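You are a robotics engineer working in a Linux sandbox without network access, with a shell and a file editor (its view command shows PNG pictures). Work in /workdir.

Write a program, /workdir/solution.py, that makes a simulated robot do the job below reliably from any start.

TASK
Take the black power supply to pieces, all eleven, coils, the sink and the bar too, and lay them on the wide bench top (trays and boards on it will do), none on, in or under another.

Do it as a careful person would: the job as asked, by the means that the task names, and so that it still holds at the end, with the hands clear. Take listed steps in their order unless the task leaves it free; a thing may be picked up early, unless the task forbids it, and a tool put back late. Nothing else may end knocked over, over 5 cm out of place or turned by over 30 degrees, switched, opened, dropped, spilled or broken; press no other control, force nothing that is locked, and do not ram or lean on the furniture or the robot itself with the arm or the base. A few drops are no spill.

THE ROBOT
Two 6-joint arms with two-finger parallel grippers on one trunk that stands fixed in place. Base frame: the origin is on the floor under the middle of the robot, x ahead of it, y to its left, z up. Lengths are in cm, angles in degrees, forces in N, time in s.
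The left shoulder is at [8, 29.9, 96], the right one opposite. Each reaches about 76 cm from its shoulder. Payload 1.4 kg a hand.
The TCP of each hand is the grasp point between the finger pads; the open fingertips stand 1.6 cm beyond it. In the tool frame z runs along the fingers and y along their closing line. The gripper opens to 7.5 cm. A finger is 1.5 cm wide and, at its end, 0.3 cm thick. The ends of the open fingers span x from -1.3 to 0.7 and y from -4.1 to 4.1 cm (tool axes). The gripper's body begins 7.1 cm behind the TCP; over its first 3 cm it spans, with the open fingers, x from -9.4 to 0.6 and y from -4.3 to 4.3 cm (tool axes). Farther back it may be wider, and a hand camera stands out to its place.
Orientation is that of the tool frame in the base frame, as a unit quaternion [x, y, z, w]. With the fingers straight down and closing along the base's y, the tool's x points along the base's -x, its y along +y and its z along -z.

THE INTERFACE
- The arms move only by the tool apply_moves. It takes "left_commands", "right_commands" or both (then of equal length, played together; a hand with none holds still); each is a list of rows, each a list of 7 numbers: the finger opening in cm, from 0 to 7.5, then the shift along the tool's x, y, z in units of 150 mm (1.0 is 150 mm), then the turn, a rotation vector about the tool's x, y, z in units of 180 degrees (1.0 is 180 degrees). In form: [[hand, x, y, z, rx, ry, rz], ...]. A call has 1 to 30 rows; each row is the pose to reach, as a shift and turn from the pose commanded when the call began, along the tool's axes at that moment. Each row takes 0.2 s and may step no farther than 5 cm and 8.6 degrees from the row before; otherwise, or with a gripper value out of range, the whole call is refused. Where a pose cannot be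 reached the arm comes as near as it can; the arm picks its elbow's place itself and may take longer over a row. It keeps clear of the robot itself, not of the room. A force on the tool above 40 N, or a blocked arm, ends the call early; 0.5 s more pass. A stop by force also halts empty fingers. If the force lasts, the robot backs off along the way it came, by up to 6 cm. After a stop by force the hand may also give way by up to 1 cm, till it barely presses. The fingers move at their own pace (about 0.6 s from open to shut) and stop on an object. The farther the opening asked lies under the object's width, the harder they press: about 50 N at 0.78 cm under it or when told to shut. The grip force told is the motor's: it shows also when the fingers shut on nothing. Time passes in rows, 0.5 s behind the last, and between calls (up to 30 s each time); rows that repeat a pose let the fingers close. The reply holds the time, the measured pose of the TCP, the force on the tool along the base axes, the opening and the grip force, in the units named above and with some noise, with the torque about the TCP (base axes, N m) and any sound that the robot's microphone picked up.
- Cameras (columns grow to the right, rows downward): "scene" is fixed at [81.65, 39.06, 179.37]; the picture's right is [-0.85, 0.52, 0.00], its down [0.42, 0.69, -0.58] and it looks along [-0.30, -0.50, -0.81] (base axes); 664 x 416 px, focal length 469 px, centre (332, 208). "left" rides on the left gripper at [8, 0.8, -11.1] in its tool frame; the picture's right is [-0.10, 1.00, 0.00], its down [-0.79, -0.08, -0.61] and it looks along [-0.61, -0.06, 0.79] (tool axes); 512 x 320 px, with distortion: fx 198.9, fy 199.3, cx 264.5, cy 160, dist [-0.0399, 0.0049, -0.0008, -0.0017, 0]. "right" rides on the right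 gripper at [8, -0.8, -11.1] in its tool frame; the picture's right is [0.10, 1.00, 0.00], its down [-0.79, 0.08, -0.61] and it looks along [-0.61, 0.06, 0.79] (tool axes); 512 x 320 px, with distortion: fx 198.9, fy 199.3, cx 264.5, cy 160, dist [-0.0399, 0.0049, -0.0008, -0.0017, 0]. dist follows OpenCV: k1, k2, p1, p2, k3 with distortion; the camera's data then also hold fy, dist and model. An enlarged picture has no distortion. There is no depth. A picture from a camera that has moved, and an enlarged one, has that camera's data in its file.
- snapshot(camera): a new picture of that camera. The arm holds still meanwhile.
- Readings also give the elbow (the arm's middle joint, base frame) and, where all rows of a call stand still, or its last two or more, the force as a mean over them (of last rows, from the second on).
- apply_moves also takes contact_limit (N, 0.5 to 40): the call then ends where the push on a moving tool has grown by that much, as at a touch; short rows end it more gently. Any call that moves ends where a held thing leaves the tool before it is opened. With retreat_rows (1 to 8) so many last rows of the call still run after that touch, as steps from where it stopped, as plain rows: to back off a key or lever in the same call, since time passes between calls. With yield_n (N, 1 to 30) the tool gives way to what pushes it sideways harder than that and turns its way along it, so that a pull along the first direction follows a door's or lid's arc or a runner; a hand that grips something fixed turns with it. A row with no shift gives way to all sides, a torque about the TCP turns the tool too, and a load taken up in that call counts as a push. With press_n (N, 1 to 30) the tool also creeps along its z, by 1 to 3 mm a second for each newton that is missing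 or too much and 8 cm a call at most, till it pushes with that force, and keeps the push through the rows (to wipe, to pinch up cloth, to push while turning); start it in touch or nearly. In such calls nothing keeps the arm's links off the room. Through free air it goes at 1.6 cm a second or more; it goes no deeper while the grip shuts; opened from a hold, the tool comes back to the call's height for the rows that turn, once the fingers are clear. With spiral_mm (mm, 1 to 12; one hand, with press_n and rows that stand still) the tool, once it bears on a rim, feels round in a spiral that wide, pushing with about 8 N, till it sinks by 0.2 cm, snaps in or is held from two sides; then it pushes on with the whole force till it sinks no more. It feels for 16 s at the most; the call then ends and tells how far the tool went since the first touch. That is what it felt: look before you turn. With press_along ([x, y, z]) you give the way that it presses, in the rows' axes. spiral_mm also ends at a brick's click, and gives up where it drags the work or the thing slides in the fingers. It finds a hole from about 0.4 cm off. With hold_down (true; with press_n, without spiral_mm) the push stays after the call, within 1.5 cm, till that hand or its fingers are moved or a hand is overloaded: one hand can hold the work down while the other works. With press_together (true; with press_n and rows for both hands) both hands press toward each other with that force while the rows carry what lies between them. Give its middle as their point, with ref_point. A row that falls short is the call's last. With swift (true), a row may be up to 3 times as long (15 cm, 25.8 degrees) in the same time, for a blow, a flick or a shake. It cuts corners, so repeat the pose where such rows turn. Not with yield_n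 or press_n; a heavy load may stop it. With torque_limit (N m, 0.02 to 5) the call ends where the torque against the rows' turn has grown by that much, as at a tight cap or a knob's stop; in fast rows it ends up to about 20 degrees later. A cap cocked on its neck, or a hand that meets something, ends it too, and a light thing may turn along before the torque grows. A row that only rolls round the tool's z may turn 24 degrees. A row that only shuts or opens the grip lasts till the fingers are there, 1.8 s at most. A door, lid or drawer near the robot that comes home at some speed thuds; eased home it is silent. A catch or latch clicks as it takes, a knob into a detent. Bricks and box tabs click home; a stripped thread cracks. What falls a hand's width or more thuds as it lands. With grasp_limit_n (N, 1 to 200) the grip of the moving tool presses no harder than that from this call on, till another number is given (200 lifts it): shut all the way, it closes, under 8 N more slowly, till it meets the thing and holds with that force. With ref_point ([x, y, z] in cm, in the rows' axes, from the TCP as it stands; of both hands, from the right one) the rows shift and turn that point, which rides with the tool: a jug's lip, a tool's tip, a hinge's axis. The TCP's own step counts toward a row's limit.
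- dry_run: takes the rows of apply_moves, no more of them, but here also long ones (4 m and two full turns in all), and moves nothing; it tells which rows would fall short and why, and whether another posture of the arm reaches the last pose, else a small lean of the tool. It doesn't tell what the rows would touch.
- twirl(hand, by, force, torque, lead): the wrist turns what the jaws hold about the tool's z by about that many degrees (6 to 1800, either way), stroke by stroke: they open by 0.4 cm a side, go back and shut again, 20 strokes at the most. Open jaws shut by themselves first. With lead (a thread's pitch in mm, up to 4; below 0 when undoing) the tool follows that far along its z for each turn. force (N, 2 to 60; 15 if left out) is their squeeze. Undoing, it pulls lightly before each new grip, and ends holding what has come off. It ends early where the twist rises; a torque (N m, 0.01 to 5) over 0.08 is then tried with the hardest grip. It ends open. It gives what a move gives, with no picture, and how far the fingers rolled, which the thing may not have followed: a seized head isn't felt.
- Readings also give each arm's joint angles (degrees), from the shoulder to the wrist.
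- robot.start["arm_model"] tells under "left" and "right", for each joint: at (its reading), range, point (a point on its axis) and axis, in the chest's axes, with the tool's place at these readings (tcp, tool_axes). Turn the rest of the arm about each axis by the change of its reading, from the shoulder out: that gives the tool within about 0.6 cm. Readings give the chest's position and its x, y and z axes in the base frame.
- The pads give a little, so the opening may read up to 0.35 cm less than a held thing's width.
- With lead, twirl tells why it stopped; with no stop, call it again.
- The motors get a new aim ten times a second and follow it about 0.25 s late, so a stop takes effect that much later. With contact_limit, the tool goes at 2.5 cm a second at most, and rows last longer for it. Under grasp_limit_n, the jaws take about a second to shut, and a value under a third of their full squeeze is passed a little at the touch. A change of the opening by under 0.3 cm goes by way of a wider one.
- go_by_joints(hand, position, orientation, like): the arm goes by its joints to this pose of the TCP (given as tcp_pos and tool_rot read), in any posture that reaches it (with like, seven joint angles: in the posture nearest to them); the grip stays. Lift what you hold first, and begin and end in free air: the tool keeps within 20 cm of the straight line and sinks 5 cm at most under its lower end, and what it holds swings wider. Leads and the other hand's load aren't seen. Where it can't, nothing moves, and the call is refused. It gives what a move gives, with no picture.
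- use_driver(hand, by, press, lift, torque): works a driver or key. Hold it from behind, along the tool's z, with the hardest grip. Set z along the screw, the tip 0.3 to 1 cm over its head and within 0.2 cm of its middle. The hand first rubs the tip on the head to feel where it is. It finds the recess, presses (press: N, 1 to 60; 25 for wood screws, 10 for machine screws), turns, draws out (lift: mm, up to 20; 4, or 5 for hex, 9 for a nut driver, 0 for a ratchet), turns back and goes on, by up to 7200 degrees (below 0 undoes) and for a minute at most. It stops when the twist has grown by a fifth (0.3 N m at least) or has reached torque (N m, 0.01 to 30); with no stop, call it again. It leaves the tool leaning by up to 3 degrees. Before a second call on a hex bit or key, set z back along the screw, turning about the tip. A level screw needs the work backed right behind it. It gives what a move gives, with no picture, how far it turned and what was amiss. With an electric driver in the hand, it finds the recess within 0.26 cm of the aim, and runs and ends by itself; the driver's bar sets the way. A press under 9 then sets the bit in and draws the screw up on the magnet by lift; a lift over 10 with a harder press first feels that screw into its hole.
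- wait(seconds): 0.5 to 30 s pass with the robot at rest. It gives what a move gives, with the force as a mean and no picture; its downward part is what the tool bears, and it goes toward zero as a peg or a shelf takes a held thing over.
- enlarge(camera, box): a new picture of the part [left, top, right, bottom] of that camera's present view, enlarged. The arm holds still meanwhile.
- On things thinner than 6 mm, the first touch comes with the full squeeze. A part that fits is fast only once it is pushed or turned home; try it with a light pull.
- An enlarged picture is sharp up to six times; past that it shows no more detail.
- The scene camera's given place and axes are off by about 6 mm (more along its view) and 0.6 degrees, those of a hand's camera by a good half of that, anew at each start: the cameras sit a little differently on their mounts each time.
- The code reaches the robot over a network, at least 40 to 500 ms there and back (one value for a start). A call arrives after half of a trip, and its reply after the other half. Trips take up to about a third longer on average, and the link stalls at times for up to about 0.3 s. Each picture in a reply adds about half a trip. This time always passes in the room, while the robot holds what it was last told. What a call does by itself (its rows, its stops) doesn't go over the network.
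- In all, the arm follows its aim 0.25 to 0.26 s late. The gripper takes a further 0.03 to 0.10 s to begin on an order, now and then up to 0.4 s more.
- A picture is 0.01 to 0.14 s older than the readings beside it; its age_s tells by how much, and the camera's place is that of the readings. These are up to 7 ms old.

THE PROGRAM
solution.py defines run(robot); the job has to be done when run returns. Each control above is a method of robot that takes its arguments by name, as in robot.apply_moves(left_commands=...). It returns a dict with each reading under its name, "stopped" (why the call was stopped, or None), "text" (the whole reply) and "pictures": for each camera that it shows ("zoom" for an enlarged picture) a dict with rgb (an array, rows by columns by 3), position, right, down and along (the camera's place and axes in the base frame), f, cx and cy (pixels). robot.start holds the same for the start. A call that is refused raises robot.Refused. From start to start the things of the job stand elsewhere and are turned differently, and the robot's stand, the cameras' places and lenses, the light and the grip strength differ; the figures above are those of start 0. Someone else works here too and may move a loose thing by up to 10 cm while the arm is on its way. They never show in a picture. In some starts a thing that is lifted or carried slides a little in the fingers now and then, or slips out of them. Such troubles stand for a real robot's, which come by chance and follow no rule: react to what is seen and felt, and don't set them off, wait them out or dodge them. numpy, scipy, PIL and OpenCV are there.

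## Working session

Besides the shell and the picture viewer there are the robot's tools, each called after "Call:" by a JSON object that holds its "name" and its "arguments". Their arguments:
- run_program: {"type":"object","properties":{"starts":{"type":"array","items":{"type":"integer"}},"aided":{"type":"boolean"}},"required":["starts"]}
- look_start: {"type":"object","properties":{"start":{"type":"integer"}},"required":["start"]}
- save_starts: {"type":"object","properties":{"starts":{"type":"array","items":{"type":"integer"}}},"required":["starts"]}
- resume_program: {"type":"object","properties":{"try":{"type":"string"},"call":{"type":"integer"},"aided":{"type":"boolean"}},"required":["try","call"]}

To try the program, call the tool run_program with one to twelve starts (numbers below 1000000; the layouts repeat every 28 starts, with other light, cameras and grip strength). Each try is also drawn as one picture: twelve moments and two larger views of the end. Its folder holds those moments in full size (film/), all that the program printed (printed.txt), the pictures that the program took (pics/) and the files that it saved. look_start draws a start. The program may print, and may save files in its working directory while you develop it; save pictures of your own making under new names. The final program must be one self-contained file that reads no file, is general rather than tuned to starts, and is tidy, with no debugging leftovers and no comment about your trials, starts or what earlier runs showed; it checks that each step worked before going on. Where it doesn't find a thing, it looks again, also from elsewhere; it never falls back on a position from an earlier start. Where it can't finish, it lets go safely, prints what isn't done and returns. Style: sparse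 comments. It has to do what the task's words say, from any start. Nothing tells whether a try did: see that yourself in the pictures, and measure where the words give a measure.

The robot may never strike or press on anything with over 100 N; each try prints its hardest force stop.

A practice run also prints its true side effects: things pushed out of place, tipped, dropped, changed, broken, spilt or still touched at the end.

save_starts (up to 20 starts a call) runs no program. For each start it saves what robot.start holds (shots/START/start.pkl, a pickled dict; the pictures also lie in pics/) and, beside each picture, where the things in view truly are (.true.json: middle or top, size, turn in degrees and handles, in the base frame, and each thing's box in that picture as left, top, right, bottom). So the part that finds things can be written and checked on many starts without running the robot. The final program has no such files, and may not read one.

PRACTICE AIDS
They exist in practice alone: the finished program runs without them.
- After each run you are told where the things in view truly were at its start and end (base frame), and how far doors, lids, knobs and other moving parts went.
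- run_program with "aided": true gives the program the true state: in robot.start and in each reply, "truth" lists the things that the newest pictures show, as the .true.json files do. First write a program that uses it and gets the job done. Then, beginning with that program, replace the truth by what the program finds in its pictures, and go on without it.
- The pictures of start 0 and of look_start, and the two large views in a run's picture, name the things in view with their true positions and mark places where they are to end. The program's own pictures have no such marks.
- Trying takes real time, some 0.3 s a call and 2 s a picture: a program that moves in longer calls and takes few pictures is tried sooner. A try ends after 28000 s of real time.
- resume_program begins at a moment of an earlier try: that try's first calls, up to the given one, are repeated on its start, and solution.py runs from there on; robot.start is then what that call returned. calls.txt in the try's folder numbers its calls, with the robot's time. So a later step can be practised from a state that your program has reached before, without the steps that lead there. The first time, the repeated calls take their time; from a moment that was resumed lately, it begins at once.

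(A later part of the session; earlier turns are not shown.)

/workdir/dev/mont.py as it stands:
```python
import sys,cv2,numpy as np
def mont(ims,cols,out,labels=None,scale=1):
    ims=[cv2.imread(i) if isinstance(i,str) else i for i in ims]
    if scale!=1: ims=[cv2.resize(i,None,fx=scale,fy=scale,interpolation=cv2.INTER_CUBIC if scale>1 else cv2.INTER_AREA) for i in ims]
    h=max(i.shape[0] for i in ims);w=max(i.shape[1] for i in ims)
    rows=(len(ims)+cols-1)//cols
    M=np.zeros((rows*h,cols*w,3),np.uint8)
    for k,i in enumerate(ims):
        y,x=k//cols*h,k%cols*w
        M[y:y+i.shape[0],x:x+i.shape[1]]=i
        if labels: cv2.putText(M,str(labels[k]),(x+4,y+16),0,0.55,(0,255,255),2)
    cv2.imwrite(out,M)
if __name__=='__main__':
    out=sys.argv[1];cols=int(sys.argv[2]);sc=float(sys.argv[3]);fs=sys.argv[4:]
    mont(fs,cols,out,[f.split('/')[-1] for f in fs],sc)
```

```bash
cd /workdir; ls runs/050_start330/pics | grep png | head -12 | tr '\n' ' '; python3 - <<'E'
import sys;sys.path.insert(0,'dev')
import cv2,glob
from mont import mont
fs=sorted(glob.glob('runs/050_start330/pics/*_zoom.png'))[5:7]+sorted(glob.glob('runs/037_start302/pics/*_zoom.png'))[6:7]
mont([cv2.resize(cv2.imread(f),(512,320)) for f in fs],3,'viz/a.png',None,1)
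E
```

```text
000_left.png 000_right.png 000_scene.png 002_zoom.png 005_zoom.png 007_zoom.png 010_zoom.png 012_zoom.png 014_zoom.png 017_zoom.png 022_zoom.png 025_zoom.png 
```

View /workdir/viz/a.png

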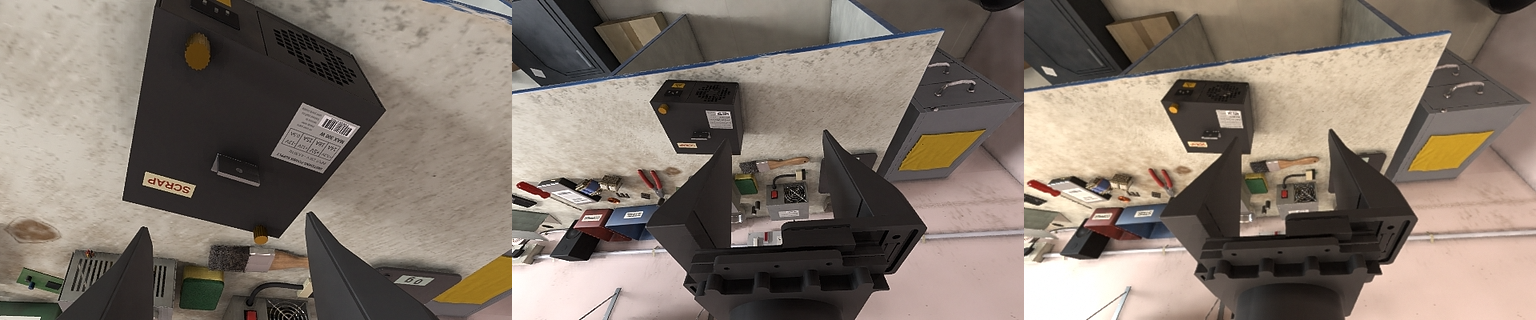

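```bash
cd /workdir && ls && wc -l src/*.py && cat dev/final.sh dev/build.sh
```

```text
dev
pics
runs
shots
solution.py
src
start0
viz
   500 src/a_core.py
   218 src/b_vision.py
    90 src/c_bench.py
   273 src/c_search.py
   986 src/d_job.py
  2067 total
#!/bin/bash
cd /workdir; cat src/*.py | grep -v '# DEV$' > solution.py; python3 - <<'E'
import ast,re,collections
s=open('solution.py').read();t=ast.parse(s)
words=collections.Counter(re.findall(r'[A-Za-z_]\w*',s))
print('once:',[w for w,c in words.items() if c==1 and re.search(r'(def |class |^|self\.)'+w+r'\b *(\(|=|,|:)',s,re.M)])
for i,l in enumerate(s.split('\n'),1):
    if len(l)>120: print(i,len(l),l.strip()[:70])
print(len(s.split('\n')),'lines', re.findall(r'note\(|keep\(|pickle|open\(|DEV',s))
E
python3 -c "import solution"
#!/bin/bash
# usage: build.sh ["python line"]  (development build)
cd /workdir; cat src/*.py dev/hooks2.py > solution.py; echo "$1" >> solution.py; python3 -c "import solution"
```

```bash
cd /workdir && cat src/a_core.py
```

```text
"""Takes the black power supply to pieces and lays the pieces apart on the bench."""
import itertools

import cv2
import numpy as np
from scipy.ndimage import gaussian_filter, map_coordinates
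from scipy.spatial.transform import Rotation

BENCH_Z = 76.0
UP = np.array([0.0, 0.0, 1.0])
LIMITS = np.array([[-148, 173], [-88, 118], [2, 175], [-88, 88], [2, 178], [-118, 118]], float)
UPPER_ARM, FOREARM, WRIST_LINK, ELBOW_BEND = 26.4, 25.223, 7.4, 13.76
WRIST = np.array([-4.4, 0.0, -16.63])
STIFFNESS = np.array([80.0, 80, 80, 40, 15, 10])
FLIP = np.diag([-1.0, 1.0, -1.0])
TIP = np.array([0.0, 0.0, 1.65])
PAD = np.array([0.0, 0.0, 1.0])
FREE_AIR = 88.3


class Trouble(Exception):
    pass


def rot(axis, deg):
    a = np.radians(np.asarray(deg, float))
    i, j = (axis + 1) % 3, (axis + 2) % 3
    m = np.zeros(a.shape + (3, 3))
    m[..., axis, axis] = 1
    m[..., i, i] = m[..., j, j] = np.cos(a)
    m[..., j, i] = np.sin(a)
    m[..., i, j] = -np.sin(a)
    return m


def rz(deg):
    return rot(2, deg)


def from_rv(deg):
    return Rotation.from_rotvec(deg, degrees=True).as_matrix()


def to_rv(m):
    return Rotation.from_matrix(m).as_rotvec(degrees=True)


def mv(m, v):
    return np.einsum("...ij,...j->...i", m, v)


def tr(m):
    return np.swapaxes(m, -1, -2)


def wrap(deg):
    return (deg + 180) % 360 - 180


def norm(v):
    return np.linalg.norm(v, axis=-1)


def unit(v):
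    return v / (norm(v)[..., None] + 1e-9)


def lattice(*spans):
    axes = [np.linspace(a, b, n) for a, b, n in spans]
    return np.stack(np.meshgrid(*axes), -1).reshape(-1, len(axes))


def corners(box):
    return lattice(*[(a, b, 2) for a, b in np.reshape(box, (3, 2))])


def box_axes(box):
    """The edge directions and lengths of a box given by its corners."""
    edges = box[[2, 4, 1]] - box[0]
    return edges / norm(edges)[:, None], norm(edges)


def levelling(box, toward=UP):
    """The least turn that brings the face of the box that looks this way to the top."""
    normals = np.vstack([box_axes(box)[0], -box_axes(box)[0]])
    normal = normals[np.argmax(normals @ toward)]
    pivot = np.cross(normal, UP)
    return from_rv(unit(pivot) * np.degrees(np.arctan2(norm(pivot), normal[2])))


def upright(box):
    """The box as it stands once it has settled on the bench."""
    turn = levelling(box)
    level = (box - box.mean(0)) @ turn.T
    foot = box.mean(0) - level[:, 2].max() * turn[2]
    return level + [foot[0], foot[1], BENCH_Z + level[:, 2].max()]


def on_bench(box):
    return box[:, 2].min() < BENCH_Z + 0.8


def box_distance(points, boxes):
    """How far each point lies outside the nearest box (below 0: inside)."""
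    least = np.full(points.shape[:-1], 99.0)
    for box in boxes:
        axes, size = box_axes(box)
        d = np.abs((points - box.mean(0)) @ axes.T) - size / 2
        least = np.minimum(least, norm(np.maximum(d, 0)) + np.minimum(d.max(-1), 0))
    return least


def clearance(points, boxes):
    return min(points[..., 2].min() - BENCH_Z, box_distance(points, boxes).min())


def hand(yaw, lean=0.0, roll=0.0):
    """Fingers down, camera behind them; lean swings the tips ahead."""
    return rz(yaw) @ rot(1, -np.asarray(lean, float)) @ FLIP @ rz(roll)


def hand_points(opening, step=1.3):
    """Points on the fingers, the gripper's body and the camera, in the tool's frame."""
    points = []
    for h in np.arange(0, 6.6, step / 1.6):
        back = np.interp(h, (0, 5, 6.5), (-0.7, -4.9, -9.4))
        thick = np.interp(h, (0, 2.8, 6.9), (0.3, 0.75, 2.1))
        for x in np.linspace(back, 0.6, 2 + int(-back / step / 1.5)):
            points += [(x, s * (opening / 2 + t), TIP[2] - h) for s in (-1, 1) for t in (0, thick)]
    return np.vstack([points, lattice((-9.4, 0.6, 6), (-4.3, 4.3, 5), (-7.1, -7.1, 1)),
                      lattice((6.8, 10.3, 3), (-2.1, 2.1, 3), (-13.8, -10, 2))])


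OPEN_HAND = hand_points(7.5, 4)


def lowest(p, R):
    return p[..., 2] + (R[..., 2, :] @ OPEN_HAND.T).min(-1)


def forward(q, sign):
    turn = rz(-sign * q[..., 0])
    a = np.radians(np.stack([q[..., 1], q[..., 1] + q[..., 2] - ELBOW_BEND, q[..., 1:4].sum(-1)], -1))
    links = np.array([UPPER_ARM, FOREARM, WRIST_LINK])
    wrist = turn[..., 0] * (2 + np.sin(a) @ links)[..., None] + UP * (np.cos(a) @ links)[..., None]
    R = (turn @ rot(1, q[..., 1:4].sum(-1) - 180) @ rot(0, sign * (q[..., 4] - 90))
         @ rz(sign * q[..., 5]) @ FLIP)
    return wrist + [6, 30 * sign, 96] - R @ WRIST, R


def inverse(p, R, sign):
    """Joint angles, and how many degrees they keep from their limits (below 0: out of reach)."""
    w = p + R @ WRIST - [6, 30 * sign, 96]
    azimuth = np.degrees(np.arctan2(w[..., 1], w[..., 0]))
    m = rz(-azimuth) @ R @ FLIP
    pitch = np.degrees(np.arctan2(m[..., 0, 2], m[..., 2, 2]))
    tilt = np.degrees(np.arcsin(np.clip(-m[..., 1, 2], -1, 1)))
    roll = np.degrees(np.arctan2(m[..., 1, 0], m[..., 1, 1]))
    r = norm(w[..., :2]) - 2 + WRIST_LINK * np.sin(np.radians(pitch))
    h = w[..., 2] + WRIST_LINK * np.cos(np.radians(pitch))
    cos = (r * r + h * h - UPPER_ARM ** 2 - FOREARM ** 2) / (2 * UPPER_ARM * FOREARM)
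    bend = np.arccos(np.clip(cos, -1, 1))
    q1 = np.degrees(np.arctan2(r, h) - np.arctan2(FOREARM * np.sin(bend), UPPER_ARM + FOREARM * np.cos(bend)))
    q2 = np.degrees(bend) + ELBOW_BEND
    q = np.stack([-sign * azimuth, q1, q2, pitch + 180 - q1 - q2, 90 + sign * tilt, sign * roll], -1)
    margin = np.minimum(q - LIMITS[:, 0], LIMITS[:, 1] - q).min(-1)
    return q, np.minimum(margin, np.where(cos < 1, np.degrees(bend), 100 * (1 - cos)) - 22)


def braced(p, R, sign, force, most_give=6.2):
    """The pose to command so that the soft arm, held at p, R, pushes with this force."""
    q = inverse(p, R, sign)[0]
    p0, R0 = forward(q, sign)
    levers = (forward(q + 0.1 * np.eye(6), sign)[0] - p0) / np.radians(0.1) / 100
    give = np.degrees(levers @ force / STIFFNESS)
    p1, R1 = forward(q + give / max(1, np.abs(give).max() / most_give), sign)
    return p + p1 - p0, R1 @ R0.T @ R


class Camera:
    """A picture and the pose it was taken from: x_camera = R (x - c)."""

    def __init__(self, pic, R=None, c=None):
        self.pic = pic
        self.f = pic["f"]
        self.centre = np.array([pic["cx"], pic["cy"]]) - 0.5
        if R is None:
            u, _, v = np.linalg.svd(np.array([pic["right"], pic["down"], pic["along"]]))
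            R, c = u @ v, np.array(pic["position"], float)
        self.R, self.c = R, c

    def project(self, x):
        v = (np.asarray(x) - self.c) @ self.R.T
        return self.f * v[..., :2] / np.maximum(v[..., 2:], 0.5) + self.centre

    def ray(self, u):
        d = (np.asarray(u, float) - self.centre) / self.f
        return np.concatenate([d, np.ones(d.shape[:-1] + (1,))], -1) @ self.R

    def hit(self, u, z):
        d = self.ray(u)
        return self.c + d * (z - self.c[2]) / d[..., 2:]

    def into(self, R, t):
        return Camera(self.pic, self.R @ R, R.T @ (self.c - t))

    def inside(self, u, border=0):
        h, w = self.pic["rgb"].shape[:2]
        return ((u >= border) & (u <= [w - 1 - border, h - 1 - border])).all(-1)

    def flatten(self, image, z, x0, y0, nx, ny, step):
        """The image as it lies on the level plane z; columns run along x, rows along y."""
        x, y = np.meshgrid(x0 + step * np.arange(nx), y0 + step * np.arange(ny))
        u = self.project(np.dstack([x, y, np.full_like(x, z)])).astype(np.float32)
        return cv2.remap(image, u[..., 0], u[..., 1], cv2.INTER_LINEAR), self.inside(u)


# Errors of one arm: joint zeros, shift and turn of its base, turn of its camera,
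# and a shift and turn that hold only near the present posture.
ARM_SPREAD = np.array([1.2, 1.2, 1.2, 3.5, 2.0, 2.0] + [1.2] * 3 + [0.6] * 3 + [0.4] * 3
                      + [0.1] * 3 + [0.2] * 3)
FINGER_TIP = np.array([0.55, 0.0, 1.68])


class Filter:
    """Kalman filter over both arms' errors and the supply's x, y and yaw."""

    def __init__(self):
        self.x = np.zeros(45)
        self.P = np.diag(np.r_[ARM_SPREAD, ARM_SPREAD, 3, 3, 10] ** 2)

    @property
    def supply(self):
        return rz(self.x[44]), np.array([self.x[42], self.x[43], BENCH_Z])

    def loosen_supply(self, cm, deg):
        self.P[42:, 42:] += np.diag([cm, cm, deg]) ** 2

    def forget_local(self, arm, travel):
        k = np.arange(15, 21) + arm.first
        keep = np.exp(-travel / 15)
        self.x[k] *= keep
        self.P[k] *= keep
        self.P[:, k] *= keep
        self.P[k, k] += (1 - keep ** 2) * ARM_SPREAD[15:] ** 2

    def predict(self, arm, pic, x=None):
        """The camera in the supply's frame, and its Jacobian (shift in cm, turn in degrees)."""
        xs = (self.x if x is None else x) + np.vstack([np.zeros(45), 0.01 * np.eye(45)])
        R, c = arm.camera_pose(pic, xs[:, arm.first:arm.first + 21])
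        turn = rz(xs[:, 44])
        c = mv(tr(turn), c - np.c_[xs[:, 42:44], np.full(46, BENCH_Z)])
        R = R @ turn
        return Camera(pic, R[0], c[0]), np.c_[c[1:] - c[0], to_rv(tr(R[1:]) @ R[0])].T / 0.01

    def surprise(self, arm, seen, noise):
        cam, J = self.predict(arm, seen.pic)
        e = np.r_[seen.c - cam.c, to_rv(seen.R.T @ cam.R)]
        return e @ np.linalg.solve(J @ self.P @ J.T + noise, e)

    def update(self, arm, seen, noise):
        x = self.x
        for _ in range(3):
            cam, J = self.predict(arm, seen.pic, x)
            e = np.r_[seen.c - cam.c, to_rv(seen.R.T @ cam.R)] + J @ (x - self.x)
            gain = self.P @ J.T @ np.linalg.inv(J @ self.P @ J.T + noise)
            x = self.x + gain @ e
        self.x = x
        self.P = self.P - gain @ J @ self.P
        self.P = (self.P + self.P.T) / 2


class Arm:
    """One arm, moved in true bench coordinates through the filter's model of its errors."""

    def __init__(self, robot, name, belief):
        self.robot, self.name, self.belief = robot, name, belief
        self.sign = s = 1 if name == "left" else -1
        self.first = 0 if s > 0 else 21
        self.reply = robot.start
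        self.cmd = self.read()
        self.opening = 7.5
        self.adrift = False
        self.load = self.other = None
        self.cam_at = np.array([8.04, 0.78 * s, -11.07])
        u, _, v = np.linalg.svd([[-0.0972 * s, 0.9953, 0], [-0.787, -0.077 * s, -0.612],
                                 [-0.6091, -0.0593 * s, 0.7909]])
        self.cam_axes = u @ v
        self.tip_seen = self.cam_axes @ (FINGER_TIP - self.cam_at)

    def get(self, key):
        return np.array(self.reply[self.name + "_" + key], float)

    def read(self):
        return self.get("tcp_pos"), Rotation.from_quat(self.get("tool_rot")).as_matrix()

    @property
    def errors(self):
        return self.belief.x[self.first:self.first + 21]

    @property
    def width(self):
        return float(self.get("grip_width"))

    def true(self, p, R, e=None):
        e = self.errors if e is None else e
        q = inverse(p, R, self.sign)[0]
        p0, R0 = forward(q, self.sign)
        p1, R1 = forward(q + e[..., :6], self.sign)
        base, turn = np.array([6, 30 * self.sign, 96]), from_rv(e[..., 9:12])
        p = mv(turn, p1 + p - p0 - base) + base + e[..., 6:9] + e[..., 15:18]
        return p, from_rv(e[..., 18:21]) @ turn @ R1 @ tr(R0) @ R

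    def to_read(self, p, R):
        rp, rR = p, R
        for _ in range(4):
            tp, tR = self.true(rp, rR)
            rp, rR = rp + p - tp, from_rv(to_rv(R @ tr(tR) @ rR))
        return rp, rR

    def pose(self):
        return self.true(*self.read())

    def aim(self):
        return self.true(*self.cmd)

    def margin(self, p, R):
        return inverse(*self.to_read(p, R), self.sign)[1]

    def mounted(self, p, R, e=None):
        e = self.errors if e is None else e
        axes = self.cam_axes @ from_rv(e[..., 12:15])
        return axes @ tr(R), p + mv(R, FINGER_TIP - mv(tr(axes), self.tip_seen))

    def tool_in(self, pic, e=None):
        cam = Camera(pic)
        R = cam.R.T @ self.cam_axes
        return self.true(cam.c - R @ self.cam_at, R, e)

    def camera_pose(self, pic, e=None):
        return self.mounted(*self.tool_in(pic, e), e)

    def pixels(self, points, p, R):
        """Where points would lie in the whole picture, were the hand at p, R."""
        axes, c = self.mounted(p, R)
        v = (points - c[..., None, :]) @ tr(axes)
        return 199 * v[..., :2] / np.maximum(v[..., 2:], 0.5) + [264.5, 160]

    def enlarge(self, box):
        box = [int(round(v)) for v in box]
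        return self.robot.enlarge(camera=self.name, box=box)["pictures"]["zoom"]

    def photo(self, points, border=8):
        u = np.clip(self.pixels(np.asarray(points, float), *self.pose()), 0, [512, 320])
        low, high = u.min(0) - border, u.max(0) + border
        half = np.clip(((high - low) / [3.2, 2]).max(), 27, 160) * np.array([1.6, 1])
        middle = np.clip((low + high) / 2, half, [512, 320] - half)
        pic = self.enlarge(np.r_[middle - half, middle + half])
        return Camera(pic, *self.camera_pose(pic))

    def bearing(self, p):
        return np.degrees(np.arctan2(p[..., 1] - 30 * self.sign, p[..., 0] - 6))

    def leaned(self, p, R):
        """R, leaned away from the shoulder as far as it takes to reach p."""
        axis = -rz(self.bearing(p))[:, 1]
        options = from_rv(np.arange(0, 41, 2)[:, None] * axis) @ R
        margins = self.margin(np.tile(p, (len(options), 1)), options)
        return options[np.argmax(margins >= min(3, margins.max()))]

    def viewpoint(self, target, distance, swing=0, tilt=10):
        """A pose that shows the target clear of the fingers, from as steeply above as can be reached."""
        tilts, turn = np.arange(tilt, 71, 3), self.bearing(target) + swing
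        R = hand(turn, tilts - 16)
        p = target + distance * (rz(turn) @ rot(1, -tilts))[..., 2] - R @ self.cam_at
        p[:, 2] += np.maximum(FREE_AIR + 1 - lowest(p, R), 0)
        margins = self.margin(p, R)
        if margins.max() < 8 and abs(swing) > 10:
            return self.viewpoint(target, distance, swing * 0.75, tilt)
        best = np.argmax(margins >= min(8, margins.max()))
        return p[best], R[best]

    def play(self, ps, Rs, opening=None, **options):
        """Runs poses given as readings; returns why it stopped early, or None."""
        q, margin = inverse(ps, Rs, self.sign)
        if margin.min() < min(-14, inverse(*self.cmd, self.sign)[1] - 1):
            raise Trouble(f"the {self.name} arm cannot reach there")
        (p0, R0), (p1, R1) = forward(q, self.sign), forward(np.clip(q, *(LIMITS + [0.7, -0.7]).T), self.sign)
        ps, Rs = ps + p1 - p0, R1 @ tr(R0) @ Rs
        if opening is not None:
            self.opening = float(np.clip(opening, 0, 7.5))
        for i in range(0, len(ps), 30):
            p0, R0 = self.cmd
            p, R = ps[i:i + 30], Rs[i:i + 30]
            rows = np.c_[np.full(len(p), self.opening), (p - p0) @ R0 / 15, to_rv(R0.T @ R) / 180]
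            self.reply = self.robot.apply_moves(**{self.name + "_commands": rows.tolist()}, **options)
            self.cmd = p[-1], R[-1]
            self.belief.forget_local(self, norm(p[-1] - p0) + norm(to_rv(R0.T @ R[-1])) / 5)
            stop = self.reply["stopped"]
            if stop:  # A stop also makes the other arm's measured pose its command.
                self.other.reply, self.other.adrift = self.reply, True
                self.other.cmd = self.other.read()
            if "row's line" in self.reply["text"]:
                line = np.linspace(np.vstack([p0, p[:-1]]), p, 10).reshape(-1, 3)
                k = np.argmin(norm(line - self.read()[0]))
                self.cmd, self.adrift = (line[k], R[k % len(p)]), True
            elif stop or "out of reach" in self.reply["text"] and norm(self.read()[0] - p[-1]) > 3:
                self.cmd, self.adrift = self.read(), True
                stop = stop or "out of reach"
            elif "out of reach" in self.reply["text"]:
                self.adrift = True
            if stop:
                return stop
        return None

    def move(self, way, opening=None, step=2.5, turn=8.0, hold=0, **options):
        """Straight lines through the true poses in way; a third item sets that leg's step."""
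        p0, R0 = self.cmd
        ps, Rs = [], []
        for leg in way:
            p, R = self.to_read(np.asarray(leg[0], float), leg[1])
            rv = to_rv(R0.T @ R)
            n = int(max(norm(p - p0) / (leg[2] if len(leg) > 2 else step), norm(rv) / turn)) + 1
            t = np.arange(1, n + 1)[:, None] / n
            ps += list(p0 + t * (p - p0))
            Rs += list(R0 @ from_rv(t * rv))
            p0, R0 = p, R
        return self.play(np.array(ps + [p0] * hold), np.array(Rs + [R0] * hold), opening, **options)

    def shift(self, by, **options):
        p, R = self.aim()
        return self.move([(p + by, R)], **options)

    def approach(self, p, R, **options):
        """Moves so that the hand itself, with its present sag, ends at p, R."""
        (at, S), (aim, T) = self.pose(), self.aim()
        return self.move([(p + aim - at, T @ S.T @ R)], **options)

    def rise(self):
        p, R = self.aim()
        lacking = FREE_AIR - lowest(p, R)
        if lacking > 0.4:
            top = p + lacking * UP
            self.move([(p + min(lacking, 5) * UP, self.leaned(p + min(lacking, 5) * UP, R), 1.5),
                       (top, self.leaned(top, R))])

    def travel(self, p, R, opening=None):
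        """The empty hand goes by the joints, above all that stands on the bench."""
        self.rise()
        start = inverse(*self.cmd, self.sign)[0]
        end, margin = inverse(*self.to_read(np.asarray(p, float), R), self.sign)
        if margin < -2:
            raise Trouble(f"the {self.name} arm cannot reach there")
        q = np.linspace(start, end, 200)
        ps, Rs = forward(q, self.sign)
        low = lowest(ps, Rs)
        sag = np.maximum(min(low[0], low[-1]) - low, 0)
        q[:, 1] -= np.degrees(sag / norm(ps[:, :2] - [6, 30 * self.sign]))
        ps, Rs = forward(q, self.sign)
        steps = np.maximum(norm(np.diff(ps, axis=0)) / 4.5, norm(to_rv(tr(Rs[:-1]) @ Rs[1:])) / 14)
        length = np.r_[0, np.cumsum(steps + 1e-6)]
        t = np.linspace(0, 1, int(length[-1] * 1.1) + 3)[1:]
        rows = np.minimum(np.searchsorted(length, length[-1] * (t - np.sin(2 * np.pi * t) / 14)), 199)
        if self.play(ps[rows], Rs[rows], opening, swift=True):
            raise Trouble(f"the {self.name} arm was stopped on its way")
        at, turned = self.read()
        note('miss', self.name, self.adrift, '%.2f %.1f' % (norm(at - self.cmd[0]), norm(to_rv(turned @ self.cmd[1].T)))) if self.adrift or norm(at - self.cmd[0]) > 1.3 else 0  # DEV
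        if self.adrift or norm(at - self.cmd[0]) > 2.2 or norm(to_rv(turned @ self.cmd[1].T)) > 6:
            self.renew_command()

    def renew_command(self):
        """Commands the present aim outright, since rows count from a command that may have been changed."""
        try:
            self.reply = self.robot.go_by_joints(hand=self.name, position=self.cmd[0].tolist(),
                                                 orientation=Rotation.from_matrix(self.cmd[1]).as_quat().tolist(),
                                                 like=self.get("joint angles").tolist())
            self.adrift = False
        except self.robot.Refused:
            self.adrift = True
        note('renewed', self.adrift, self.read()[0] - self.cmd[0])  # DEV

    def grip(self, opening, rows=1, **options):
        return self.play(np.array([self.cmd[0]] * rows), np.array([self.cmd[1]] * rows), opening, **options)

    def settle(self, p, R, within=0.1, tries=2):
        """Works off what friction and sag leave between the hand and p, R."""
        goal = self.to_read(np.asarray(p, float), R)
        for _ in range(tries):
            at = self.read()
            miss, twist = goal[0] - at[0], to_rv(goal[1] @ at[1].T)
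            if norm(miss) < within and norm(twist) < 1:
                break
            miss, twist = miss / max(1, norm(miss) / 1.5), twist / max(1, norm(twist) / 5)
            if self.play((self.cmd[0] + miss)[None], (from_rv(twist) @ self.cmd[1])[None]):
                break
        return norm(goal[0] - self.read()[0])

    def lag(self):
        """How far the hand hangs under its command."""
        return self.cmd[0][2] - self.read()[0][2]
```

```bash
cd /workdir && cat src/b_vision.py src/c_bench.py
```

```text
def brightness(pic):
    return cv2.GaussianBlur(np.sqrt(pic["rgb"].astype(np.float32).mean(2) / 255), (0, 0), 0.6)


def outline(x0, x1, y0, y1, z, sign=0):
    c = np.array([(x0, y0, z), (x1, y0, z), (x1, y1, z), (x0, y1, z)], float)
    return [(c[i], c[(i + 1) % 4], sign) for i in range(4)]


def dots(edges, step=0.25):
    """Points along edges, with their direction and the sign of the step in brightness."""
    points, along, signs = [], [], []
    for a, b, sign in edges:
        a, b = np.array(a, float), np.array(b, float)
        n = max(2, int(norm(b - a) / step))
        points += list(a + (np.arange(n)[:, None] + 0.5) / n * (b - a))
        along += [unit(b - a)] * n
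        signs += [sign] * n
    return np.array(points), np.array(along), np.array(signs)


def seek_edges(cam, image, model, reach, least=0.035):
    points, along, signs = model
    u = cam.project(points)
    d = unit(cam.project(points + 0.05 * along) - u)
    n = np.c_[-d[:, 1], d[:, 0]]
    s = np.arange(-reach - 1, reach + 1.01, 0.5)
    line = u[:, None] + s[:, None] * n[:, None]
    profile = sum(map_coordinates(image, np.moveaxis(line + k * d[:, None], 2, 0)[::-1], order=1, mode="nearest")
                  for k in (-1, 0, 1)) / 3
    slope, s = profile[:, 2:] - profile[:, :-2], s[1:-1]
    slope = np.where(signs[:, None] == 0, np.abs(slope), slope * signs[:, None])
    j = np.clip(np.argmax(slope * np.exp(-0.3 * (s / reach) ** 2), 1), 1, len(s) - 2)
    a, b, c = (slope[np.arange(len(j)), j + k] for k in (-1, 0, 1))
    off = s[j] + 0.5 * np.clip(0.5 * (a - c) / np.minimum(a - 2 * b + c, -1e-6), -1, 1)
    return u + off[:, None] * n, n, (b > least) & cam.inside(u, 2)


def fit_edges(cam, image, model, spread, reaches=(12, 6, 3, 2, 2), least=0.035):
    """Moves the camera till the model's edges meet the picture's; gives the fit's information too."""
    points, start, prior = model[0], cam, np.linalg.inv(spread)
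    for reach in reaches:
        found, n, ok = seek_edges(cam, image, model, reach, least)
        scale = max(0.4, reach / 4)
        for _ in range(5):
            v = (points - cam.c) @ cam.R.T
            miss = ((cam.project(points) - found) * n).sum(1)
            a = np.c_[n, -(n * v[:, :2]).sum(1) / v[:, 2]] * cam.f / v[:, 2:] @ cam.R
            J = np.c_[-a, np.radians(np.cross(a, points - cam.c))]
            w = ok / (1 + (miss / scale) ** 2) ** 2 / (2 * scale) ** 2
            info = J.T @ (J * w[:, None])
            e = np.r_[cam.c - start.c, to_rv(cam.R.T @ start.R)]
            d = -np.linalg.solve(info + prior, J.T @ (w * miss) + prior @ e)
            cam = Camera(cam.pic, cam.R @ from_rv(d[3:]).T, cam.c + d[:3])
    miss = ((cam.project(points) - found) * n).sum(1)
    return cam, ok & (np.abs(miss) < 0.9), info


# The supply's own frame: origin under its middle, the fan's wall toward -y.
HOOD_TOP = 8.4
RATING = (-6.7, -2.08, -5.5, -1.28)
SCRAP = (2.16, 6.22, 3.29, 4.74)
LABELS = outline(*RATING, HOOD_TOP, -1) + outline(*SCRAP, HOOD_TOP, -1)
LABEL_EDGES, HOOD_EDGES = dots(LABELS), dots(LABELS + outline(-7.5, 7.5, -7, 7, HOOD_TOP, 1))
HOOD = (-7.5, 7.5, -7, 7, 0.3, 10.6)
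SHELL = (-7.5, 7.5, -7, 7, 0, HOOD_TOP)
SCREWS = {"near screw": (5.0, -6.2), "far screw": (-5.0, 6.2)}
CHASSIS = [(-7.25, 7.25, -7, 7, 0, 0.2), (-7.25, 7.25, 6.8, 7, 0, 8.25), (1.1, 7.25, -7, -6.8, 0, 8.25),
           (-7.25, 1.1, -7, -6.8, 0, 1), (4.2, 5.8, -6.8, -5.6, 8.05, 8.25), (-5.8, -4.2, 5.6, 6.8, 8.05, 8.25)]
PIECES = {
    "fan": [(-6.9, 0.9, -6.65, -4.35, 0.2, 8.15)],
    "bar": [(2.35, 6.25, -4.7, -2.5, 5.1, 6.5)],
    "sink": [(3.6, 4.8, -0.6, 4.6, 1, 5.8)],
    "coils": [(1.85, 4.25, -5.4, -1.8, 1.4, 5.1), (4.35, 6.75, -5.4, -1.8, 1.4, 5.1)],
    "core": [(2.35, 6.25, -4.7, -2.5, 0.2, 1.4), (2.4, 3.6, -4.7, -2.5, 1.4, 5.1), (5, 6.2, -4.7, -2.5, 1.4, 5.1)],
    "board": [(-6.8, 6.8, -1.4, 5.4, 0.84, 1), (-1.7, 1.7, 1.4, 2.6, 1, 4.1), (-1.3, 1.3, 0.4, 3.6, 1.4, 3.7)],
}
CAPS = [(-5.1, 0.6), (-5.1, 3.4)]
SMALL_CAPS = [(x - 0.28, x + 0.28, y - 0.28, y + 0.28, 1, 2.25)
              for x, y in ((-3, -0.5), (2.6, -0.55), (6, 0), (6, 4.2), (-2.8, 4.4))]


def bounds(boxes):
    b = np.reshape(boxes, (-1, 3, 2))
    return np.c_[b[..., 0].min(0), b[..., 1].max(0)].ravel()


def silhouette(box, c):
    b, edges = np.reshape(box, (3, 2)), []
    facing = np.c_[c < b[:, 0], c > b[:, 1]]
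    for k, s, t in np.ndindex(3, 2, 2):
        i, j = (k + 1) % 3, (k + 2) % 3
        if facing[i, s] != facing[j, t]:
            e = np.zeros((2, 3))
            e[:, k], e[:, i], e[:, j] = b[k], b[i, s], b[j, t]
            edges.append((e[0], e[1], 0))
    return edges


def hidden(points, c, boxes):
    b = np.reshape(boxes, (-1, 1, 3, 2)) + [0.03, -0.03]
    t = (b - points[:, :, None]) / (c - points + 1e-9)[:, :, None]
    return (np.maximum(t.min(-1).max(-1), 0) < t.max(-1).min(-1)).any(0)


def ring(x, y, z, r):
    a = np.linspace(0, 2 * np.pi, 15)
    p = np.c_[x + r * np.cos(a), y + r * np.sin(a), np.full(15, z)]
    return [(p[i], p[i + 1], 0) for i in range(14)]


class Shape:
    """Boxes whose outlines show, further lines on them, and boxes that only hide."""

    def __init__(self, boxes, lines=(), screens=()):
        self.boxes, self.lines, self.screens = list(boxes), list(lines), list(screens)

    def edges(self, c, step=0.25):
        model = dots(sum((silhouette(b, c) for b in self.boxes), self.lines), step)
        shown = ~hidden(model[0], c, self.boxes + self.screens)
        return tuple(v[shown] for v in model)


def open_supply(names):
    shape = Shape(CHASSIS + [b for n in names for b in PIECES[n]])
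    if "board" in names:
        shape.lines = [e for x, y in CAPS for e in ring(x, y, 4.4, 0.75)]
        shape.screens = [(x - 0.9, x + 0.9, y - 0.9, y + 0.9, 1, 4.35) for x, y in CAPS]
    return shape


def edge_maps(pic, spread):
    """Strength of the picture's edges in eight directions, spread by so many pixels."""
    rgb = cv2.GaussianBlur(np.sqrt(pic["rgb"].astype(np.float32) / 255), (0, 0), 1.0)
    gx, gy = cv2.Sobel(rgb, -1, 1, 0) / 8, cv2.Sobel(rgb, -1, 0, 1) / 8
    channel = np.argmax(gx ** 2 + gy ** 2, 2)[..., None]
    gx, gy = (np.take_along_axis(g, channel, 2)[..., 0] for g in (gx, gy))
    strength, angle = np.clip((np.hypot(gx, gy) - 0.008) / 0.02, 0, 1), np.arctan2(gy, gx)
    n, maps = 2 * int(max(spread, 1)) + 1, []
    for a in np.arange(8) * np.pi / 8:
        e = (strength * np.clip(np.cos(2 * (angle - a)) * 4 - 3, 0, 1)).astype(np.float32)
        maps.append(cv2.blur(cv2.dilate(cv2.blur(e, (3, 3)), np.ones((n, n))), (n, n)))
    return np.array(maps) - 0.5 * np.mean(maps, 0)


def match_shape(cam, shape, reach, turns, step):
    """Slides and turns the shape on its level till it fits best; gives the camera in its frame."""
    maps = edge_maps(cam.pic, step * cam.f / norm(cam.c - 4 * UP) / 2)
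    span = (-reach, reach, 2 * int(reach / step) + 1)
    shifts, best = lattice(span, span, (0, 0, 1)), (-1, cam)
    for turn in turns:
        c = cam.into(rz(turn), np.zeros(3))
        points, along, _ = shape.edges(c.c, 0.8)
        d = c.project(points + 0.05 * along) - c.project(points)
        direction = np.round(np.arctan2(d[:, 1], d[:, 0]) / np.pi * 8 + 4).astype(int) % 8
        v = ((points - c.c) @ c.R.T).astype(np.float32) + (shifts @ c.R.T).astype(np.float32)[:, None]
        u = c.f * v[..., :2] / np.maximum(v[..., 2:], 0.5) + c.centre
        seen = c.inside(u)
        u = np.where(seen[..., None], u + 0.5, 0).astype(np.int32)
        scores = np.where(seen, maps[direction, u[..., 1], u[..., 0]], 0.1).mean(1)
        if scores.max() > best[0]:
            best = scores.max(), c.into(np.eye(3), shifts[scores.argmax()])
    return best


def match_hood(cam, image, reach, turns, step=0.15):
    n, m = int(6.8 / step), int(reach / step)
    x, y = np.meshgrid(*[np.arange(-n, n + 1) * step] * 2)
    pattern = np.zeros(x.shape, np.float32)
    for x0, x1, y0, y1 in (RATING, SCRAP):
        pattern[(x > x0) & (x < x1) & (y > y0) & (y < y1)] = 1
    best = (-1, cam)
    for turn in turns:
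        turned = cam.into(rz(turn), np.zeros(3))
        flat, seen = turned.flatten(image, HOOD_TOP, *[-(n + m) * step] * 2, *[2 * (n + m) + 1] * 2, step)
        flat[~seen] = 0.4
        _, score, _, at = cv2.minMaxLoc(cv2.matchTemplate(flat, pattern, cv2.TM_CCOEFF_NORMED))
        if score > best[0]:
            best = score, turned.into(np.eye(3), np.r_[(np.array(at) - m) * step, 0])
    return best


def fit_hood(cam, image, spread):
    cam = fit_edges(cam, image, LABEL_EDGES, spread, (12, 8, 5, 3))[0]
    return fit_edges(cam, image, HOOD_EDGES, spread, (6, 3, 2, 2))


def find_tip(cam, image, guess):
    """Pixel of a dark fingertip against the bare bench, or None."""
    x0, y0 = (cam.project(guess) - [30, 26]).astype(int)
    part = cv2.resize(image[y0:y0 + 70, x0:x0 + 60], None, fx=4, fy=4, interpolation=cv2.INTER_CUBIC)
    dark, light = np.percentile(part, [5, 70])
    _, labels = cv2.connectedComponents((part < (dark + light) / 2).astype(np.uint8))
    if light - dark < 0.15 or not labels[-1].any():
        return None
    finger = labels == np.bincount(labels[-1][labels[-1] > 0]).argmax()
    widths = finger.sum(1)
    top = np.argmax(widths >= 12)
    if not 8 < top < 200 or widths[top + 20] > 70 or widths[top + 60] > 130:
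        return None
    return np.array([x0 + (np.nonzero(finger[top + 6:top + 14])[1].mean() + 0.5) / 4, y0 + top / 4]) - 0.5


def measure_tips(arm, pic):
    """The point midway between the open fingertips, in the camera's axes."""
    cam, image = Camera(pic, arm.cam_axes, arm.cam_at), brightness(pic)
    half = np.array([0, arm.width / 2 + 0.17, 0])
    tips = [find_tip(cam, image, FINGER_TIP + s * half) for s in (-1, 1)]
    if tips[0] is None or tips[1] is None:
        return None
    a, b = cam.ray(tips)
    reach, left_over = np.linalg.lstsq(np.c_[-a, b], 2 * half, rcond=None)[:2]
    middle = (reach[0] * a + reach[1] * b) / 2
    if left_over[0] > 0.25 ** 2 or norm(middle + cam.c - FINGER_TIP) > 1.5:
        return None
    return arm.cam_axes @ middle


class Bench:
    """A map of the bench top: where it is bare, and what has been laid on it."""
    X0, Y0, STEP = 10.0, -80.0, 0.5

    def __init__(self):
        x, y = np.meshgrid(self.X0 + self.STEP * np.arange(170), self.Y0 + self.STEP * np.arange(320))
        self.cells = np.dstack([x, y, np.full_like(x, BENCH_Z)])
        self.bare = np.zeros(x.shape, bool)
        self.seen = np.zeros(x.shape, bool)
        self.top = np.zeros(x.shape, bool)
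        self.edge = None
        self.laid = {}

    def index(self, points):
        return np.round((points[..., :2] - [self.X0, self.Y0]) / self.STEP).astype(np.int32)

    def at(self, grid, points):
        i = np.clip(self.index(points), 0, np.array(grid.shape[::-1]) - 1)
        return grid[i[..., 1], i[..., 0]]

    def cover(self, points):
        mask = np.zeros(self.bare.shape, np.uint8)
        return cv2.fillConvexPoly(mask, cv2.convexHull(self.index(points)), 1) > 0

    def distance(self, mask):
        return cv2.distanceTransform((~mask).astype(np.uint8), cv2.DIST_L2, 5) * self.STEP

    def apart(self, box, others):
        gaps = self.distance(self.cover(box))
        return all(gaps[self.cover(other)].min(initial=9) > 0.4 for other in others)

    def add_view(self, cam, known):
        """Takes in a whole picture of a hand camera, but for its fingers and the known things, the supply first."""
        rgb = cv2.GaussianBlur(cam.pic["rgb"].astype(np.float32), (0, 0), 1.2)
        flat, shown = cam.flatten(rgb, BENCH_Z, self.X0, self.Y0, *self.bare.shape[::-1], self.STEP)
        u = cam.project(self.cells)
        shown &= (u[..., 1] < 118) | (np.abs(u[..., 0] - 266) > 75 + 1.1 * (u[..., 1] - 118))
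        shown &= norm(self.cells - cam.c) < 1.65 * (cam.c[2] - BENCH_Z)
        for points in known:
            shown &= self.distance(self.cover(np.vstack([points, cam.hit(cam.project(points), BENCH_Z)]))) > 1.5
        light = flat.mean(2)
        usual = np.median(flat[shown & (light >= np.percentile(light[shown], 85))], 0)
        share = flat / usual
        bare = shown & (share.mean(2) > 0.68) & (np.ptp(share, axis=2) < 0.16 * share.mean(2))
        bare = (np.where(shown, bare, self.bare) & (self.cells[..., 0] > (self.edge or 0) - 1)).astype(np.uint8)
        count, labels = cv2.connectedComponents(cv2.morphologyEx(bare, cv2.MORPH_OPEN, np.ones((5, 5))))
        beside = (self.distance(self.cover(known[0])) < 10) & (self.cells[..., 0] > known[0][:, 0].mean() - 3)
        bench = np.bincount(labels[self.bare | beside], minlength=count) > 60
        bench[0] = False
        self.bare[shown] = bench[labels[shown]]
        self.seen |= shown
        if not self.bare.any():
            raise Trouble("no bare bench is in sight")
        self.top = self.cover(self.cells[self.bare])
        rows = np.nonzero(self.bare.any(1))[0]
        first = self.bare[rows].argmax(1)
        shows = self.seen[rows, first - 1] & self.seen[rows, first - 3] & (first < self.top[rows].argmax(1) + 3)
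        if self.edge is None and shows.sum() > 25:
            self.edge = np.median(self.cells[0, first[shows], 0])

    def clutter(self, supply):
        """Cells that are not known to be bare bench, or that lie beside a laid piece."""
        other = ~self.bare & (self.distance(self.cover(supply)) > 5) | (self.cells[..., 0] < self.edge + 0.5)
        for box in self.laid.values():
            other |= self.distance(self.cover(box)) < 1.2
        return other

    def room(self, known):
        """How far each cell lies from other things, and from the rim that is left empty."""
        inner = cv2.erode(self.top.astype(np.uint8), np.ones((27, 9))) > 0
        bare = self.bare | (self.distance(self.cover(known[0])) <= 2)
        taken = ~(bare & inner) | (self.cells[..., 0] > self.edge + 32)
        for points in known:
            taken |= self.cover(points)
        return self.distance(taken)

    def foreign(self, known, shadow):
        """The height to keep over all that is neither bare bench nor a known thing or its shadow."""
        other = self.top & ~self.bare | (self.cells[..., 0] > self.edge + 32)
        for points in known:
            other &= self.distance(self.cover(points)) > shadow
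        return np.where(self.distance(other) <= 1, BENCH_Z + 10, 0)

    def heights(self, known):
        height = self.foreign(known, 1.5)
        for points in known:
            height = np.maximum(height, (self.distance(self.cover(points)) <= 1.2) * (points[:, 2].max() + 1))
        return height
```

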